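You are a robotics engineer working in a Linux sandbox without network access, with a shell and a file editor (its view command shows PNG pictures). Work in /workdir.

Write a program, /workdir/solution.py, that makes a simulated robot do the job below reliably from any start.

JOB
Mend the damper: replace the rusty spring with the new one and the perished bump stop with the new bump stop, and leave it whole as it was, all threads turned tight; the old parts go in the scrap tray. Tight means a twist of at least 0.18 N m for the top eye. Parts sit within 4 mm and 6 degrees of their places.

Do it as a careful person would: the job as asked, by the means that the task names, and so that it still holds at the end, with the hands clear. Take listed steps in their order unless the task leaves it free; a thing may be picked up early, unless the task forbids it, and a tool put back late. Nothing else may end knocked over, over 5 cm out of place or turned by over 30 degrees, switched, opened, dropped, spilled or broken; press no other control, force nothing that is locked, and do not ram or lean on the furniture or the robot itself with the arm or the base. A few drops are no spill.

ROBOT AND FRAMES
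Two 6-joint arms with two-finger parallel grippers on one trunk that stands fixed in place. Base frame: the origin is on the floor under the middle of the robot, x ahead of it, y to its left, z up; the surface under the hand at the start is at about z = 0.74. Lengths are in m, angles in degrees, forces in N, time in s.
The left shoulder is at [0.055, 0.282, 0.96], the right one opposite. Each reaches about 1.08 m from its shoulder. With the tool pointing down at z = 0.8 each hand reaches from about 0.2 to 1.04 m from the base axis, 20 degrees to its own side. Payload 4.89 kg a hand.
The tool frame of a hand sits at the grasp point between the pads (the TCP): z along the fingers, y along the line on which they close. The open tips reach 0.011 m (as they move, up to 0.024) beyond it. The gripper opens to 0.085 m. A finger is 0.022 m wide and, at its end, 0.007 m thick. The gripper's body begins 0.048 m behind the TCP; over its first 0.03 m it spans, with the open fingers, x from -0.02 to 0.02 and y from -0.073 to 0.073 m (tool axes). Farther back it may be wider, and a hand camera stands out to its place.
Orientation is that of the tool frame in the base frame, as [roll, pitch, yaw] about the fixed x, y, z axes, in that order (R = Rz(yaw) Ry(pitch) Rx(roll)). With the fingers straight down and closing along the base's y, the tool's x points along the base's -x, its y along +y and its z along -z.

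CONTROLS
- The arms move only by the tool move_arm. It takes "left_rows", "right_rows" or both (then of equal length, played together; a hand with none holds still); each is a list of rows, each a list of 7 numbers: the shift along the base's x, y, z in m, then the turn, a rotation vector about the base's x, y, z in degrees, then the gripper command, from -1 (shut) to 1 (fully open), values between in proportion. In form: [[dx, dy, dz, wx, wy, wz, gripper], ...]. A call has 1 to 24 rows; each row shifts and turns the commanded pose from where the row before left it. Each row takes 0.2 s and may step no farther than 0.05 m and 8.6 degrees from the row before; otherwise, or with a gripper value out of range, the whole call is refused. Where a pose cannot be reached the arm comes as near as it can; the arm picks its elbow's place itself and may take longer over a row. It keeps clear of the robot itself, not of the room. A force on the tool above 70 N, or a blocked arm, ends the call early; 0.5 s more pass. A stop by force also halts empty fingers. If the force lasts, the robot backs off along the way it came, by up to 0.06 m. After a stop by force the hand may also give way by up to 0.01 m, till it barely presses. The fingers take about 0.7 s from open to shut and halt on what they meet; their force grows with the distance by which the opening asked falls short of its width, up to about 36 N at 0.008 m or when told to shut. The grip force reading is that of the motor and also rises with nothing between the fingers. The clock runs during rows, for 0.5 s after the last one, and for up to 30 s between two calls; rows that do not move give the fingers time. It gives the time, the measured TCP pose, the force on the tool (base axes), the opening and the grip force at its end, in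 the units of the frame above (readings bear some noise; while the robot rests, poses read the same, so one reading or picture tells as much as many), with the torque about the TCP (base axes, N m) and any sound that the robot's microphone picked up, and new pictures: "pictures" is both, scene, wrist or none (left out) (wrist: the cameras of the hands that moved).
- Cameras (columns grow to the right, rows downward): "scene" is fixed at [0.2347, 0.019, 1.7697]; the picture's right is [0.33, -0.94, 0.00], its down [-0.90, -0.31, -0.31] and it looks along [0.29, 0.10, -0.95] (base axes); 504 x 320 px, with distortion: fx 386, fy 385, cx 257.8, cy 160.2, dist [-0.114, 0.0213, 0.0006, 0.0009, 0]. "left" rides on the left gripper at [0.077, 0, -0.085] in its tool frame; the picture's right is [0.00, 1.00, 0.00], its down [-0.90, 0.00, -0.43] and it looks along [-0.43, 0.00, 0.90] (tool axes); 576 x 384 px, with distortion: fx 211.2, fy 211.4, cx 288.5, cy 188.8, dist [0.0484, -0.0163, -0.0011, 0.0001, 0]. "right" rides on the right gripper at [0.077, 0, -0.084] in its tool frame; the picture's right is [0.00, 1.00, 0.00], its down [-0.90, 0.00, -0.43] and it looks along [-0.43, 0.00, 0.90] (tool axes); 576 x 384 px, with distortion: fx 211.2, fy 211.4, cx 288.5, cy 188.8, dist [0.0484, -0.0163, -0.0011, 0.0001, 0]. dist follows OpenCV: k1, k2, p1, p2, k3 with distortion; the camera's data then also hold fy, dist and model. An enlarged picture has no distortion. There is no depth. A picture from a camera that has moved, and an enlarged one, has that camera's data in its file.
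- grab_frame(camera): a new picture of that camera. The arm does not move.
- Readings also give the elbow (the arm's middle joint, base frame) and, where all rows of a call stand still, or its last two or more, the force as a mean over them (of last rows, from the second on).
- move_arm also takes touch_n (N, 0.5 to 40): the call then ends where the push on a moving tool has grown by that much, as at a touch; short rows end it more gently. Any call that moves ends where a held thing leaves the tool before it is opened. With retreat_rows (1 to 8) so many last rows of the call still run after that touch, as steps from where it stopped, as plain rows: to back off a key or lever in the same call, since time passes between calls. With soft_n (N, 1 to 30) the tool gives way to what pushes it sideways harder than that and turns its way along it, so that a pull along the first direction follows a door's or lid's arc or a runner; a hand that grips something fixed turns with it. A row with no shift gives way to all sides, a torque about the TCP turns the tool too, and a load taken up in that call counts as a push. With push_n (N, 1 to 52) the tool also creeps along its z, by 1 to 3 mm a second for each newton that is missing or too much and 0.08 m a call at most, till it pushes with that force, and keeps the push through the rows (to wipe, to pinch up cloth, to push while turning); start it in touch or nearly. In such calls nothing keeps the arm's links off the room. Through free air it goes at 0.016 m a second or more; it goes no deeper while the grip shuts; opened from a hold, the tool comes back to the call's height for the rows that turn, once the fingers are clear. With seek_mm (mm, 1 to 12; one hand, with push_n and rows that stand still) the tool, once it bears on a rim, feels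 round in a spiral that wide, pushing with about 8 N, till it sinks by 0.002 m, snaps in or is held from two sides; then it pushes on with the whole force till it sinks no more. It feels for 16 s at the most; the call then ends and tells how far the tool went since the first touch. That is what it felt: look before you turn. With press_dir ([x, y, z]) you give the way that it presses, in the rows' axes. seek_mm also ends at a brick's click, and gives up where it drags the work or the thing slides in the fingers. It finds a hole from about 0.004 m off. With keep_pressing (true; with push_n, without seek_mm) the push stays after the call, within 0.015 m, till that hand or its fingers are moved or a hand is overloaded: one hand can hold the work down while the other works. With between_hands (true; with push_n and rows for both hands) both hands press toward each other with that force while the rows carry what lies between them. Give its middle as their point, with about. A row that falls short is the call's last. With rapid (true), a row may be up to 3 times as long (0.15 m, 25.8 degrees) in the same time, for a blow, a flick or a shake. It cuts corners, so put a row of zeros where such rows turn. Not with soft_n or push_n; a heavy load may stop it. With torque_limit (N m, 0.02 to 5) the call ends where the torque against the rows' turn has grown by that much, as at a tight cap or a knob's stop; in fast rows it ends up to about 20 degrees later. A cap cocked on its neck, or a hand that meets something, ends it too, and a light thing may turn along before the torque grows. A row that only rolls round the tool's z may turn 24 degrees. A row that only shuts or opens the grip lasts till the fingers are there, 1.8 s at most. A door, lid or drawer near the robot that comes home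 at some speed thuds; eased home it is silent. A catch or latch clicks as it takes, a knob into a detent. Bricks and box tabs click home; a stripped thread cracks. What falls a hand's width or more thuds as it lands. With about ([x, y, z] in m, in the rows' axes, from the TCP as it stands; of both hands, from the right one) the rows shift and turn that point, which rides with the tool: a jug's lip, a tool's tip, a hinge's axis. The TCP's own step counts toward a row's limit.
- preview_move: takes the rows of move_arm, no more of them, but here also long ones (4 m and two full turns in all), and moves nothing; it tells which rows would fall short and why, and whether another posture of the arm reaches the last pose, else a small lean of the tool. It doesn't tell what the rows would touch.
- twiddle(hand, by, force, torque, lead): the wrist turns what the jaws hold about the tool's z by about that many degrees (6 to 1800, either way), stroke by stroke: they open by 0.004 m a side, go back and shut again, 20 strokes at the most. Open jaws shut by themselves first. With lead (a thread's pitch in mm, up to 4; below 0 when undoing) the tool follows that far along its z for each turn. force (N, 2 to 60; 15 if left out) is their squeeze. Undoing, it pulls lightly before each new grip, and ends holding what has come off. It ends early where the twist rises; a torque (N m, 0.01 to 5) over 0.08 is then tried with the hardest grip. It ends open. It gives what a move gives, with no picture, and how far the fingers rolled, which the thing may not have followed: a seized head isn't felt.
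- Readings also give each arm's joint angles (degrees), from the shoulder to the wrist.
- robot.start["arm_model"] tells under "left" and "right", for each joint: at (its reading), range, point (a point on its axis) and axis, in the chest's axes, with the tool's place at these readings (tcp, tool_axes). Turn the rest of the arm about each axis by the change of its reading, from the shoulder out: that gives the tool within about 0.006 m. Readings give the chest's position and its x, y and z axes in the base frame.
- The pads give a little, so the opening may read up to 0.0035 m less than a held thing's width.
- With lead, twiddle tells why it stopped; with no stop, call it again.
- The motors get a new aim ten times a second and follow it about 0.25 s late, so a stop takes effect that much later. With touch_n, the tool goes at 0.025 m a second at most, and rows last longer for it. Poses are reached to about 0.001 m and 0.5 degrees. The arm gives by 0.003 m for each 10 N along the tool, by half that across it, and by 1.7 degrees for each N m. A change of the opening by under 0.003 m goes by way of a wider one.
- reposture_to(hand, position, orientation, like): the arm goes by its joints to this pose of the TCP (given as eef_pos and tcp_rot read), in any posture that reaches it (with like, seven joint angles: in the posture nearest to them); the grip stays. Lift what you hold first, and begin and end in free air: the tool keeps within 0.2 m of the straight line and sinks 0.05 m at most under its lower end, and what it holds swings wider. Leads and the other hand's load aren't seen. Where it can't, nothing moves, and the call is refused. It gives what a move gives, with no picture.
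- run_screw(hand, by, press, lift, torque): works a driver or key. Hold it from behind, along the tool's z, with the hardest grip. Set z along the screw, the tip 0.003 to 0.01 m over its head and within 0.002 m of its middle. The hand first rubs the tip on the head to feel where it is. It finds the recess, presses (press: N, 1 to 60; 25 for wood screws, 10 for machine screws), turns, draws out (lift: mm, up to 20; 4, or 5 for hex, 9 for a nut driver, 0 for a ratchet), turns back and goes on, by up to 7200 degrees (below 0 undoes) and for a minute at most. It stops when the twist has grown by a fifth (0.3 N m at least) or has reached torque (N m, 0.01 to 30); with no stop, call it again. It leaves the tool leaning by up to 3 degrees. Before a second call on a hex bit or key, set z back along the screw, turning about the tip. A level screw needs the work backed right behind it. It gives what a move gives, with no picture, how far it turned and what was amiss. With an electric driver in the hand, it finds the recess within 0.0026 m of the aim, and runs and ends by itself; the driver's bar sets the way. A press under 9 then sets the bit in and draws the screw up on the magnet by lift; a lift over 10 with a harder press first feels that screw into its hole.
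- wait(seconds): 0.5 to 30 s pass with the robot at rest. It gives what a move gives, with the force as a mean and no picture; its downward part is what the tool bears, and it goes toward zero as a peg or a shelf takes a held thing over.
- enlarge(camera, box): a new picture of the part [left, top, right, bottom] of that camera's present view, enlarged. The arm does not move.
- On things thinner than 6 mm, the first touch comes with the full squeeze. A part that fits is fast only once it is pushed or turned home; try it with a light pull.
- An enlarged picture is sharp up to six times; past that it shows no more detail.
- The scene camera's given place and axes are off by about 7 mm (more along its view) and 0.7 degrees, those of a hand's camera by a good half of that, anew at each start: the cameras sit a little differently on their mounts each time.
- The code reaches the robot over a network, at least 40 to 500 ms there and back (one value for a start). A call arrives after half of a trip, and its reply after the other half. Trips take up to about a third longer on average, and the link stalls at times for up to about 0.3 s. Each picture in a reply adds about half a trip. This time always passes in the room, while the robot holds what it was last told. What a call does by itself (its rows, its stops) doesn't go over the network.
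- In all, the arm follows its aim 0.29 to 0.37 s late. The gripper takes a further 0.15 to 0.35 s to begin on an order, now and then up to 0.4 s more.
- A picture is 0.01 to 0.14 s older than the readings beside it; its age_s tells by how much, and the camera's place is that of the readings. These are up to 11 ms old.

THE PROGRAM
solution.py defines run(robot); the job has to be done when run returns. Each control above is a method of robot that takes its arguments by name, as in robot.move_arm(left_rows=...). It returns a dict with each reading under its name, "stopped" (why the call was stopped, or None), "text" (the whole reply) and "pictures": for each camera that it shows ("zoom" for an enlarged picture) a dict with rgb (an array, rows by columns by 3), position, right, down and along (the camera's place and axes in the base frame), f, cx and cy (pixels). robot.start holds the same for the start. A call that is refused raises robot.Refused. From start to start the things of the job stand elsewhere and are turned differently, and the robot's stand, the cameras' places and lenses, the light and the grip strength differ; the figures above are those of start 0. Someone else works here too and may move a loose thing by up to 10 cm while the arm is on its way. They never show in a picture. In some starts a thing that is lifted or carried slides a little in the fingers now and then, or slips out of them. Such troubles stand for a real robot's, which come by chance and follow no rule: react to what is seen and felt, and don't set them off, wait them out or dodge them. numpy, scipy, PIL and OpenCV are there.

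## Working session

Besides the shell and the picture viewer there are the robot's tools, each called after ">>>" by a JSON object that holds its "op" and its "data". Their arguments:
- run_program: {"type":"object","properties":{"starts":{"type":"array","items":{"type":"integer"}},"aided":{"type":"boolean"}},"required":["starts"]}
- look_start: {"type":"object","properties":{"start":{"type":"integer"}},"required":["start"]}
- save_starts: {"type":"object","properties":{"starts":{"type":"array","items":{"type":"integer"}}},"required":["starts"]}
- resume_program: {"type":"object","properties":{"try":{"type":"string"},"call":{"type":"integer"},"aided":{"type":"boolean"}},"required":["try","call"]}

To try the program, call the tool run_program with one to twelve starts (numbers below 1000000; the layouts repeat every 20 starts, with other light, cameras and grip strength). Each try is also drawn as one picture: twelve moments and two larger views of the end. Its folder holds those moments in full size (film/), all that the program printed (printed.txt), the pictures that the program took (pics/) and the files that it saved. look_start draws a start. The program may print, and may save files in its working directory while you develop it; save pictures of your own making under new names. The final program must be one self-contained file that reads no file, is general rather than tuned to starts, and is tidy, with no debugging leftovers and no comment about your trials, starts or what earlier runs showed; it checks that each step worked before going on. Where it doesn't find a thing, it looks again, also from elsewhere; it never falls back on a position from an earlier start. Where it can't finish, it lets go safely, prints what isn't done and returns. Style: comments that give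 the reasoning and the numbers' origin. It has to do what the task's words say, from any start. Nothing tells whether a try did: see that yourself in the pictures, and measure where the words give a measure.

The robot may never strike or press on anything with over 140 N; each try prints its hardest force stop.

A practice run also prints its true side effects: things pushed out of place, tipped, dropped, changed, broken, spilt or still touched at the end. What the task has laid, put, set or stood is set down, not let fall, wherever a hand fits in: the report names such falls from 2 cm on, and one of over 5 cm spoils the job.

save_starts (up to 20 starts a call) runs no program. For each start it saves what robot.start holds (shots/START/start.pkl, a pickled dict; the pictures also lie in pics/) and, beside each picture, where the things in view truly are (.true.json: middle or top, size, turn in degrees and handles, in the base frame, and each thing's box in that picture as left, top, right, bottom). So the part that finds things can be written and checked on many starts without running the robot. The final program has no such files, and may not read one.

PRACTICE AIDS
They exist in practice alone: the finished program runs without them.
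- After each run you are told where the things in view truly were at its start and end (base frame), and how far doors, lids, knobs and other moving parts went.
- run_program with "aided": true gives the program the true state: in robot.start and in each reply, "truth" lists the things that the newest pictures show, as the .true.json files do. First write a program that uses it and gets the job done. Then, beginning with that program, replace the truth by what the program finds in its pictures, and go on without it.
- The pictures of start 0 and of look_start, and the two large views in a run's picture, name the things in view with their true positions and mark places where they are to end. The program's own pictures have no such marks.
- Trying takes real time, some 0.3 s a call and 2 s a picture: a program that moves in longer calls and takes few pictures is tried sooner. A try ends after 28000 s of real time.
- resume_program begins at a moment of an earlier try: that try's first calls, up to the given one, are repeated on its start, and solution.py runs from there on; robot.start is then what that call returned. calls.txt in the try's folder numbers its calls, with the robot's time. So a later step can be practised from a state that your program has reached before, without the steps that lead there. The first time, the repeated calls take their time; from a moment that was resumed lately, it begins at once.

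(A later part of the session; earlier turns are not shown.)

View /workdir/pics/v.png

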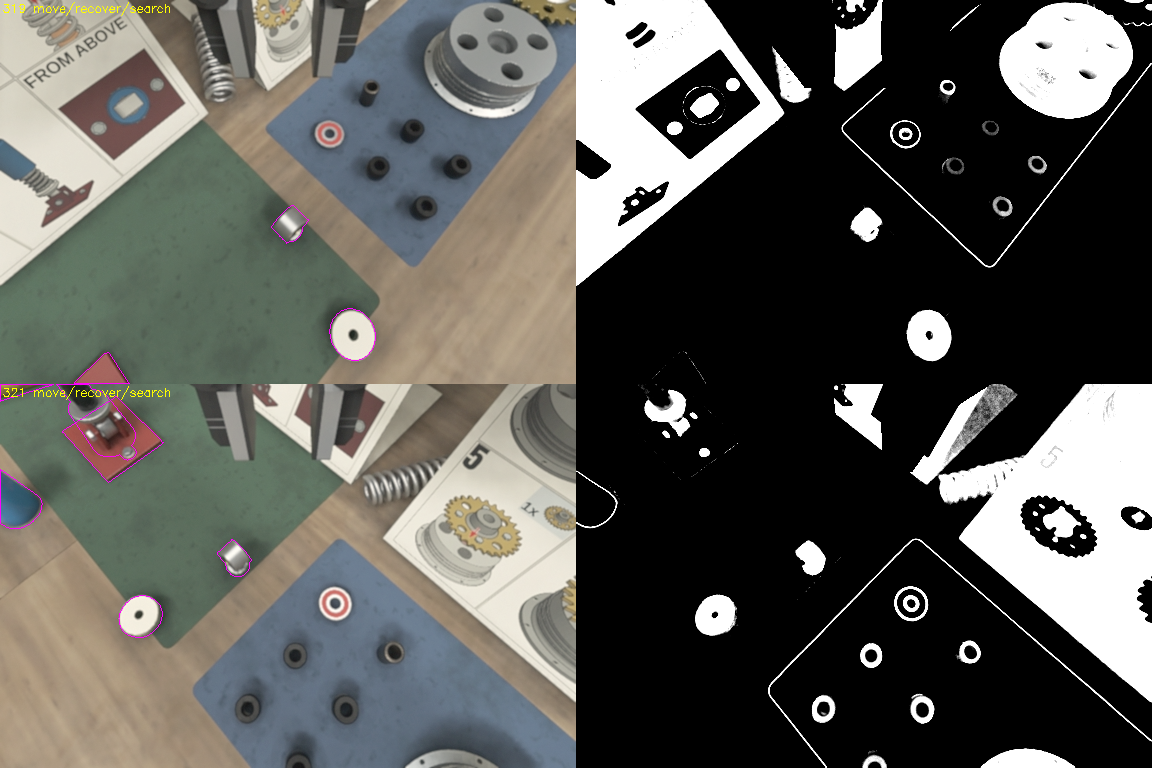

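```bash
cd /workdir && awk 'length>118' src/*.py | head; wc -l src/*.py; cat dev/build.sh; ls runs 2>/dev/null | tail -5; ls
```

```text
  221 src/a_geometry.py
  279 src/b_vision.py
  313 src/c_hand.py
  209 src/d_bench.py
  544 src/e_job.py
 1566 total
#!/bin/bash
# build.sh [final | extra files]
cd /workdir
if [ "$1" = final ]; then cat src/[a-e]_*.py > solution.py; else cat src/[a-e]_*.py dev/harness.py "$@" > solution.py; fi
python -c "import ast;ast.parse(open('solution.py').read())" && wc -l solution.py
044_start180
044_start181
044_start182
044_start206
045_start162
dev
pics
runs
shots
solution.py
src
start0
```

```bash
cd /workdir && cat src/a*.py src/b*.py
```

```text
"""Mend the damper: exchange its spring and its bump stop.

The card behind the damper gives the stack on the rod, from below: bump stop, spring, spring
guide, shroud, top eye. The right hand unscrews the eye and stands eye, shroud and guide on the
bench; the left hand lays the two old parts in the tray; the right hand stacks everything up again
and screws the eye tight.

Things are found by fitting their outline to the pixels of their colour in the hand cameras'
pictures. Nothing is taken to be where it was left: each part is looked at before it is gripped,
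and looked at or felt after it is let go.

Lengths are in m and angles in degrees, unless a comment says mm.
"""
import heapq
import itertools
from dataclasses import dataclass
from functools import partial

import cv2
import numpy as np
from scipy import ndimage
from scipy.optimize import least_squares, minimize
from scipy.spatial import KDTree
from scipy.spatial.transform import Rotation


class Trouble(Exception):
    """The job cannot go on; the message says why."""


class Setback(Trouble):
    """A step has failed, but may be tried again."""


class NoRoom(Setback):
    """This hand cannot get at the part."""


# --------------------------------------------------------------------------------------------
# Geometry
# --------------------------------------------------------------------------------------------

UP = np.array([0.0, 0.0, 1.0])
SIDES = 24          # corners of a round outline
BENCH = 0.74        # its stated height
TRAY_FLOOR = 0.004  # over the bench
ROD_TOP = 0.199     # over the bench
SLIDE = 0.045       # the deepest grip, and so the farthest that a part can slide down in the fingers
OWN_AREA = 0.33     # round the damper; the things of the neighbouring jobs lie beyond it
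MOVED = 0.13        # someone may move a loose thing by 0.1, and it may topple


def euler(yaw, pitch=0.0, spin=0.0):
    return Rotation.from_euler("ZYZ", [yaw, pitch, spin], degrees=True).as_matrix()


def aim(yaw, tilt=0.0):
    """Tool axes with level jaws; the fingers lean from straight down toward `yaw` by `tilt`."""
    return euler(yaw, -tilt) @ np.diag([-1.0, 1.0, -1.0])


def heading(yaw):
    return euler(yaw)[:, 0]


def axis_of(pose):
    return euler(*pose[3:5])[:, 2]


def wrap(angle, period=360.0):
    return (angle + period / 2) % period - period / 2


def apart(a, b):
    """Level distance of two points."""
    return float(np.hypot(a[0] - b[0], a[1] - b[1]))


def lathe(*profile):
    """Points of a convex round piece from its (height, radius) pairs in mm."""
    return slab(*[(z, radius, radius, radius) for z, radius in profile])


def slab(*profile):
    """Points of a convex piece from its (height, half length, half width, corner radius) in mm."""
    angles = (np.arange(SIDES) + 0.5) * 2 * np.pi / SIDES
    return np.array([[np.sign(np.cos(a)) * (x - corner) + corner * np.cos(a),
                      np.sign(np.sin(a)) * (y - corner) + corner * np.sin(a), z]
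                     for z, x, y, corner in profile for a in angles]) / 1000


def walls(piece):
    """Points about 6 mm apart on the side walls of a piece."""
    rings = piece.reshape(-1, SIDES, 3)
    rings = np.linspace(rings, np.roll(rings, 1, axis=1), 32, axis=2).reshape(len(rings), -1, 3)
    points = np.linspace(rings[1:], rings[:-1], 24).reshape(-1, 3)
    return points[np.unique(np.round(points / 0.006), axis=0, return_index=True)[1]]


@dataclass(eq=False)
class Thing:
    """A rigid thing. Its pose is [x, y, z of its middle, yaw, pitch, spin], or None if unknown."""
    name: str
    colour: str
    pieces: list            # convex point sets, z along the thing's axis
    width: float = 0.0      # across the jaws
    seat: float = 0.0       # height of its foot over the bench when it is on the damper
    hold: float = 0.0       # height of the TCP over its foot in the grip from above
    rests: tuple = ()       # the (pitch, spin) pairs in which it can lie, besides standing
    keyed: bool = False     # its yaw matters
    worn: bool = False      # it goes in the tray, whichever way up
    gaps: float = 0.0       # between its coils, through which the bench shows
    probe: float = None     # an opening in which the fingertips bear on its top but not on its foot

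    def __post_init__(self):
        self.pose = None
        self.up = UP            # the way in which its top is known to point; zeros after a tumble
        self.past = []          # the places from which it has been taken
        self.height = max(piece[:, 2].max() for piece in self.pieces)
        self.pieces = [piece - UP * self.height / 2 for piece in self.pieces]
        self.radius = max(np.hypot(piece[:, 0], piece[:, 1]).max() for piece in self.pieces)
        self.skin = np.vstack([walls(piece) for piece in self.pieces])

    def placed(self, pose):
        turn = euler(*pose[3:])
        return [piece @ turn.T + pose[:3] for piece in self.pieces]

    def skin_at(self, pose):
        return self.skin @ euler(*pose[3:]).T + pose[:3]

    def spans(self, places, margin=0.0):
        """Whether the places lie within the box that the thing covers on the bench."""
        if self.pose is None:
            return False
        turn = euler(self.pose[3])[:2, :2]
        outline, local = np.vstack(self.placed(self.pose))[:, :2] @ turn, np.asarray(places)[..., :2] @ turn
        return np.all((outline.min(0) - margin < local) & (local < outline.max(0) + margin), axis=-1)

    def resting(self, place, floor, yaw=0.0, pitch=0.0, spin=0.0):
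        """The pose over `place` in which its lowest point is at the height `floor`."""
        pose = np.array([place[0], place[1], 0.0, yaw, pitch, spin])
        pose[2] = floor - np.vstack(self.placed(pose))[:, 2].min()
        return pose


def make_parts():
    """The loose parts. Outlines and seats are measured in side views of the damper.

    The grips are deep, so that a part may slide a little; the fingertips, which reach 22 to 24 mm
    beyond the TCP, stay just clear of what it rests on. The eye is held by its two flats.
    """
    stop = [lathe((0, 11), (6.8, 11), (8.6, 9.6)), lathe((8.6, 9.6), (10.8, 10.5), (15.3, 10.5), (20, 7.4))]
    spring = lathe((0, 17.5), (118, 17.5))
    ring = lathe((-9, 13.5), (9, 13.5))[:, [0, 2, 1]] + UP * 0.0285
    on_side, upside_down = (90, 0), (180, 0)
    leaning = (77, 0)       # one end on a small part or on the tray's rim
    return (
        Thing("top eye", "steel", [lathe((0, 11.5), (3, 11.5)), lathe((3, 8), (17, 8)), ring],
              0.018, 0.1915, 0.030, ((86, 0), (94, 90)), keyed=True),
        Thing("shroud", "blue", [lathe((0, 22), (72, 22), (76, 20.5), (77.5, 17))],
              0.044, 0.114, 0.056, (on_side, upside_down), probe=0.0),
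        Thing("spring guide", "cream", [lathe((0, 12), (8, 12)), lathe((8, 18), (17, 18))],
              0.036, 0.172, 0.031, (on_side, upside_down, (53, 0)), probe=0.031),
        Thing("rusty spring", "rust", [spring], 0.035, 0.062, 0.098, (on_side, leaning), worn=True, gaps=0.007),
        Thing("old bump stop", "brown", stop, 0.022, 0.135, 0.026, (on_side,), worn=True),
        Thing("new spring", "steel", [spring], 0.035, 0.062, 0.098, (on_side, leaning), gaps=0.007),
        Thing("new bump stop", "orange", stop, 0.022, 0.135, 0.026, (on_side, upside_down)),
    )


def make_fixtures():
    """The tray; the base plate; and the bare damper: clevis and spring seat, body, rod, two bolts."""
    tray = Thing("scrap tray", "yellow", [slab((0, 103, 53, 10), (30, 105, 55, 10))], keyed=True)
    plate = Thing("base plate", "red", [slab((0, 49, 39, 1), (6, 49, 39, 1))])
    bolts = [lathe((6, 8), (13, 8)) + [x, 0, 0] for x in (-0.0375, 0.0375)]
    damper = Thing("damper", "steel", [lathe((0, 26), (62, 21)), lathe((62, 12), (135, 12)),
                                       lathe((135, 4), (1000 * ROD_TOP, 4)), *bolts])
    return tray, plate, damper


def fingertip(opening):
    """How far the fingertips reach beyond the TCP; the linkage draws them back as it opens."""
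    return np.interp(opening, [0.022, 0.036, 0.044, 0.065, 0.085],
                     [0.0239, 0.0229, 0.0221, 0.0176, 0.0107])


def finger_outline(opening):
    """Convex pieces, in tool axes, that cover the fingers as their own camera sees them."""
    tip, inner = fingertip(opening), opening / 2 - 0.001
    pieces = [np.array(list(itertools.product((-0.03, 0.03), (-0.08, 0.08), (-0.052, -0.07))))]
    for side in (-1, 1):
        sections = [[[x, side * y, z] for x in (-half, half) for y in (near, far)]
                    for half, near, far, z in (
                        (0.012, inner, inner + 0.010, tip + 0.001),
                        (0.014, inner, inner + 0.018, tip - 0.037),
                        (0.021, 0.005, max(inner + 0.041, 0.06), -0.062))]
        pieces += [np.vstack(sections[:2]), np.vstack(sections[1:])]
    return pieces


def hand_clearance(points, place, axes, opening):
    """The least distance of the hand from the points, at `place` and on its way straight down."""
    tip, half = fingertip(opening), opening / 2
    boxes = np.array([      # x from, x to, half of y, z from, z to, in tool axes
        (-0.011, 0.011, half + 0.008, -0.015, tip),                 # fingertips and what is between
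        (-0.013, 0.013, half + 0.017, -0.030, tip - 0.018),         # roots of the fingers
        (-0.020, 0.020, half + 0.032, -0.050, tip - 0.036),         # links
        (-0.020, 0.020, 0.062 + 0.13 * opening, -0.095, -0.045),    # knuckles and palm
        (-0.040, 0.040, 0.050, -0.190, -0.080),                     # body
        (-0.058, 0.000, 0.012, -0.190, -0.080),                     # the bulge opposite the camera
        (0.030, 0.097, 0.030, -0.125, -0.076),                      # camera
        (-0.050, 0.050, 0.050, -0.300, -0.190)])                    # flange
    low = np.c_[boxes[:, 0], -boxes[:, 2], boxes[:, 3]][:, None]
    high = np.c_[boxes[:, 1], boxes[:, 2], boxes[:, 4]][:, None]
    least = np.inf
    for height in (0, 0.02, 0.05, 0.09, 0.14):
        local = (points[points[:, 2] > place[2] + height - 0.04] - place - UP * height) @ axes
        least = np.maximum(low - local, local - high).max(axis=2).min(initial=least)
    return least


# --------------------------------------------------------------------------------------------
# Seeing
# --------------------------------------------------------------------------------------------

# Colours are told by log(red / green) and log(blue / green), which shade hardly changes. Each
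# camera is first balanced so that the green mat has this colour.
MAT_RGB = np.array([55.0, 70.0, 56.0])
SEEN = 0.45     # least quality of a true fit: those reach 0.6 to 0.95, chance ones under 0.35
FAINT = 0.27    # the same for a thing that is small in the picture, or mirrors the bench


def ramp(value, low, high):
    return np.clip((value - low) / (high - low), 0, 1)


def chroma(rgb):
    logs = np.log(rgb.astype(np.float32) + 8)       # the offset keeps grain out of the dark
    return logs[..., 0] - logs[..., 1], logs[..., 2] - logs[..., 1]


def colour_share(rgb, colour):
    """From 0 to 1, how well each pixel has the colour; the bounds lie between the materials."""
    red, blue = chroma(rgb)
    bright = rgb.max(axis=-1)

    def near(red0, blue0, reach):
        return ramp(np.hypot(red - red0, blue - blue0), reach + 0.025, reach - 0.025)

    if colour == "blue":
        return ramp(red, -0.26, -0.36) * ramp(blue, 0.03, 0.13)
    if colour == "dull blue":
        return ramp(blue, -0.13, -0.07)
    if colour == "orange":
        glaring = ramp(red, 0.16, 0.22) * ramp(blue, -0.38, -0.46) * ramp(bright, 150, 180)    # red is clipped
        return np.maximum(ramp(red, 0.30, 0.42) * ramp(-blue - 0.5 * red, 0.0, 0.12), glaring)
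    if colour == "yellow":
        return ramp(-blue - red, 0.20, 0.32) * ramp(red, -0.05, 0.03) * ramp(red, 0.42, 0.32)
    if colour == "rust":
        return ramp(red, 0.22, 0.30) * ramp(-blue - 0.3 * red, 0.0, 0.06) * ramp(-blue - red, 0.1, 0.0)
    if colour == "brown":
        return np.maximum(near(0.18, -0.25, 0.12), near(0.17, -0.38, 0.1))      # also blurred with the tray
    if colour == "cream":
        return near(0.02, -0.10, 0.11) * ramp(bright, 70, 100)
    if colour == "steel":
        return near(0.0, -0.03, 0.13) * ramp(bright, 20, 40)
    # Bare bench: the green mat, the wood or the blue mat.
    return np.maximum.reduce([near(-0.21, -0.19, 0.11), near(0.17, -0.21, 0.11), near(-0.17, 0.19, 0.1)])


def thing_share(view, thing, valid):
    """How well each of the valid pixels suits a thing."""
    share = colour_share(view.rgb, thing.colour) * valid
    size = view.pixels(thing.radius)

    def is_ground(colour):
        return ndimage.maximum_filter(ndimage.uniform_filter(colour, 4 * size) > 0.85, 5 * size)

    if thing.colour == "blue":
        # Where the glossy shroud mirrors the wood it is nearly grey, which counts for almost half.
        dull = colour_share(view.rgb, "dull blue") * valid
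        share = np.where(is_ground(dull), share, np.maximum(share, 0.45 * dull))
    elif thing.colour in ("brown", "steel"):
        # The old stop has the colour of the wood, and steel that of the grey mat. On such a ground
        # only shading and shadow tell, by being a sixth darker or lighter.
        light = np.log(view.rgb.sum(axis=2) + 24)
        mean = ndimage.uniform_filter(share * light, 8 * size) / (ndimage.uniform_filter(share, 8 * size) + 1e-3)
        contrast = ndimage.uniform_filter(share * np.minimum(np.abs(light - mean), 0.25), size)
        share = np.where(is_ground(share), ramp(contrast, 0.14, 0.18), share)
    return ndimage.grey_closing(share, view.pixels(thing.gaps)) if thing.gaps else share


def camera_axes(picture):
    axes = np.column_stack([picture["right"], picture["down"], picture["along"]])
    return Rotation.from_matrix(axes).as_matrix()


def camera_matrix(picture):
    """cx and cy count from the picture's corner, OpenCV from the middle of the first pixel."""
    return np.array([[picture["f"], 0, picture["cx"] - 0.5],
                     [0, picture.get("fy", picture["f"]), picture["cy"] - 0.5], [0, 0, 1.0]])


class View:
    """An undistorted, colour-balanced picture with the corrected place of its camera."""

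    def __init__(self, picture, mount, fingers=()):
        axes = camera_axes(picture)
        self.axes = axes @ Rotation.from_rotvec(mount[:3]).as_matrix()
        self.origin = np.asarray(picture["position"]) + axes @ mount[3:6]
        self.matrix = camera_matrix(picture)
        self.rgb = (picture["rgb"] * mount[6:]).astype(np.float32)
        self.seen = np.ones(self.rgb.shape[:2], np.float32)
        if picture.get("dist") is not None:
            self.rgb, self.seen = (cv2.undistort(image, self.matrix, np.asarray(picture["dist"]))
                                   for image in (self.rgb, self.seen))
        self.seen = (self.seen > 0.99) & ~self.outline(fingers)

    def project(self, points):
        local = (np.asarray(points) - self.origin) @ self.axes @ self.matrix.T
        return np.clip(local[..., :2] / np.maximum(local[..., 2:], 1e-3), -5000, 5000)

    def on_level(self, columns, rows, z):
        """Where the rays of these pixels meet the height z."""
        rays = np.stack([columns, rows, np.ones_like(rows)], -1) @ (self.axes @ np.linalg.inv(self.matrix)).T
        return self.origin + rays * (z - self.origin[2]) / np.minimum(rays[..., 2:], -1e-3)

    def scale(self, point):
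        """Pixels per metre at a point."""
        return self.matrix[0, 0] / max((point[:3] - self.origin) @ self.axes[:, 2], 0.02)

    def pixels(self, length):
        """About how many pixels a length on the bench takes in the middle of the picture."""
        return int(length * self.scale(self.on_level(*np.divide(self.seen.shape[::-1], 2), BENCH))) + 1

    def cover(self, pieces, margin=2):
        """A window round the pieces, the share of each of its pixels that they cover, their area."""
        hulls = [cv2.convexHull(self.project(piece).astype(np.float32))[:, 0] for piece in pieces
                 if ((piece - self.origin) @ self.axes[:, 2]).max() > 0.01]
        if not hulls:
            return np.s_[:0, :0], np.zeros((0, 0)), 1.0
        corners = np.vstack(hulls)
        size = self.seen.shape[::-1]
        low = np.clip(corners.min(0).astype(int) - margin, 0, size)
        high = np.clip(corners.max(0).astype(int) + margin + 1, 0, size)
        share = np.zeros((high - low)[::-1], np.uint8)
        for hull in hulls if share.size else ():
            cv2.fillConvexPoly(share, np.round((hull - low) * 16).astype(np.int32), 255, cv2.LINE_AA, 4)
        area = cv2.contourArea(cv2.convexHull(corners))
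        return np.s_[low[1]:high[1], low[0]:high[0]], share / np.float32(255), max(area, 1.0)

    def outline(self, pieces):
        mask = np.zeros(self.seen.shape, bool)
        window, share, _ = self.cover(pieces)
        mask[window] = share > 0
        return mask

    def sample(self, image, points):
        """The image's values at these points in space; 0 outside the picture."""
        pixels = self.project(points)
        return ndimage.map_coordinates(image.astype(np.float32), [pixels[..., 1], pixels[..., 0]], order=0)


def find_mount(pictures):
    """A hand camera's mount from pictures at several hand poses, and the points that they show.

    The stated mount is off by several mm, while the holes have 0.5 mm of play. With the right
    correction the two rays to each matched feature meet. The mount is returned as a rotation
    vector, a shift and the gains that balance the colours.
    """
    sift = cv2.SIFT_create(contrastThreshold=0.02)
    features = []
    for picture in pictures:
        keys, descriptors = sift.detectAndCompute(cv2.cvtColor(picture["rgb"], cv2.COLOR_RGB2GRAY), None)
        if len(keys) < 20:
            raise Trouble("a hand camera shows nothing")
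        # OpenCV's SIFT puts its points a quarter of a pixel too far right and down.
        pixels = np.array([key.pt for key in keys]) - 0.25
        flat = cv2.undistortPoints(pixels[:, None], camera_matrix(picture), np.asarray(picture["dist"]))
        features.append((np.c_[flat[:, 0], np.ones(len(keys))], descriptors))
    pairs = []
    for i, j in itertools.combinations(range(len(pictures)), 2):
        for best, second in cv2.BFMatcher().knnMatch(features[i][1], features[j][1], k=2):
            a, b = features[i][0][best.queryIdx], features[j][0][best.trainIdx]
            if best.distance < 0.8 * second.distance and np.linalg.norm(a - b) > 0.02:   # not on a finger
                pairs.append((i, j, a, b))
    if len(pairs) < 100:
        raise Trouble("a hand camera's pictures have too little in common")
    first, second, first_ray, second_ray = map(np.array, zip(*pairs))
    axes = np.array([camera_axes(picture) for picture in pictures])
    origins = np.array([picture["position"] for picture in pictures])

    def rays(mount):
        turned, moved = axes @ Rotation.from_rotvec(mount[:3]).as_matrix(), origins + axes @ mount[3:]
        return (moved[first], np.einsum("nij,nj->ni", turned[first], first_ray),
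                moved[second], np.einsum("nij,nj->ni", turned[second], second_ray))

    def miss(mount):
        """By how many pixels each pair of rays fails to meet."""
        p, u, q, v = rays(mount)
        across_u, across_v = np.cross(q - p, u), np.cross(q - p, v)
        return pictures[0]["f"] * (u * across_v).sum(1) / np.sqrt((across_u ** 2 + across_v ** 2).sum(1))

    mount, spread = np.zeros(6), np.repeat([0.007, 0.004], 3)     # the stated 0.4 degrees and 4 mm
    for gate in (10, 3, 1):                                       # pixels; drops the false matches
        good = np.abs(miss(mount)) < gate
        mount = least_squares(lambda m: np.r_[miss(m)[good], 0.1 * m / spread], mount,
                              loss="cauchy", f_scale=gate / 4, x_scale=spread).x
    p, u, q, v = (array[good] for array in rays(mount))
    normal = np.cross(u, v)
    sine = np.linalg.norm(normal, axis=1)
    points = p + u * ((np.cross(q - p, v) * normal).sum(1) / sine ** 2)[:, None]

    pixels = np.vstack([picture["rgb"].reshape(-1, 3) for picture in pictures])
    red, blue = chroma(pixels)
    mat = pixels[(red < -0.08) & (blue < -0.05) & (pixels[:, 1] > 30)]
    gains = MAT_RGB / np.median(mat, axis=0) if len(mat) > 5000 else np.ones(3)
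    return np.r_[mount, gains], points[sine > 0.15]               # near-parallel rays give no depth


class Evidence:
    """What some views say about the pose of one thing. `hidden` masks, per view, other things."""

    def __init__(self, thing, views, hidden=None):
        self.thing, self.views = thing, views
        self.valid = [view.seen if hidden is None else view.seen & ~hidden(view) for view in views]
        self.share = [thing_share(view, thing, valid) * valid for view, valid in zip(views, self.valid)]

    def score(self, pose, areas):
        # Glints, holes and the gaps of a coil take a third of a part's pixels, while its colour
        # is rare outside: so a patch is worth covering from a share of 0.35 on.
        total = 0.0
        pieces = self.thing.placed(pose)
        for view, share, valid, area in zip(self.views, self.share, self.valid, areas):
            window, cover, _ = view.cover(pieces)
            total += ((share[window] - 0.35 * valid[window]) * cover).sum() / area
        return total

    def areas(self, pose):
        return [view.cover(self.thing.placed(pose))[2] for view in self.views]

    def settle(self, pose, pull=0.0):
        """The best pose near `pose` for a thing on a level: its place and, where that shows, its yaw.
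        `pull` is the score that a step of 4 mm or 12 degrees away from `pose` has to earn."""
        shows_yaw = self.thing.keyed or pose[4] % 180
        steps = np.diag([0.004, 0.004, 0, 12, 0, 0])[[0, 1, 3] if shows_yaw else [0, 1]]
        areas, mix = self.areas(pose), np.zeros(len(steps))
        for size in (1.0, 0.3):                     # a second, smaller simplex undoes a collapse
            simplex = np.vstack([mix, mix + size * np.eye(len(steps))])
            mix = minimize(lambda mix: pull * mix @ mix - self.score(pose + mix @ steps, areas), mix,
                           method="Nelder-Mead", options=dict(initial_simplex=simplex, xatol=0.02, fatol=1e-3)).x
        return pose + mix @ steps

    def quality(self, pose, unseen=0.0):
        """The colour's share inside the outline less that in a 4 mm band round it."""
        marks = []
        for view, share, valid in zip(self.views, self.share, self.valid):
            band = int(0.004 * view.scale(pose)) + 2
            window, cover, area = view.cover(self.thing.placed(pose), band)
            inside = (cover > 0.5) & valid[window]
            if inside.sum() > 0.25 * area:
                around = (ndimage.distance_transform_edt(cover < 0.1) < band) & (cover < 0.1) & valid[window]
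                marks.append(share[window][inside].mean() - share[window][around].sum() / max(around.sum(), 1))
        return float(np.mean(marks)) if marks else unseen

    def blobs(self, z):
        """Places at height z of the patches of the colour that are about the thing's size."""
        size = 2 * self.thing.radius
        for view, share in zip(self.views, self.share):
            solid = ndimage.binary_closing(ndimage.uniform_filter(share, 3) > 0.5, iterations=2)
            _, _, stats, centres = cv2.connectedComponentsWithStats(solid.astype(np.uint8))
            for (column, row), pixels in zip(centres[1:], stats[1:, cv2.CC_STAT_AREA]):
                place = view.on_level(column, row, z)
                area = pixels / view.scale(place) ** 2
                if 0.15 * size * min(size, self.thing.height) < area < 4 * size * max(size, self.thing.height):
                    yield place

    def search(self, places, floor, rests=(), allowed=lambda pose: True):
        """Resting poses near the places, each with its quality, the best first.

        `floor` gives the height of the level under a place; `rests` are tried besides standing.
        """
        found = []
        for pitch, spin in ((0, 0), *rests):
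            yaws = range(0, 360, 30) if pitch % 180 else range(0, 180, 30) if self.thing.keyed else [0]
            guesses = [self.thing.resting(place, floor(place), yaw, pitch, spin)
                       for place in places for yaw in yaws]
            guesses.sort(key=lambda guess: -self.score(guess, self.areas(guess)))
            tried = []
            for guess in guesses:
                fresh = all(apart(guess, other) > 0.012 or abs(wrap(guess[3] - other[3])) > 75 for other in tried)
                if len(tried) < 5 and fresh and allowed(guess):
                    tried.append(guess)
                    pose = self.settle(guess)
                    if allowed(pose):
                        # Things mostly stand, and a small one looks much the same whichever way is up.
                        found.append((pose, self.quality(pose) - (0.03 if pitch else 0)))
        return sorted(found, key=lambda entry: -entry[1])
```

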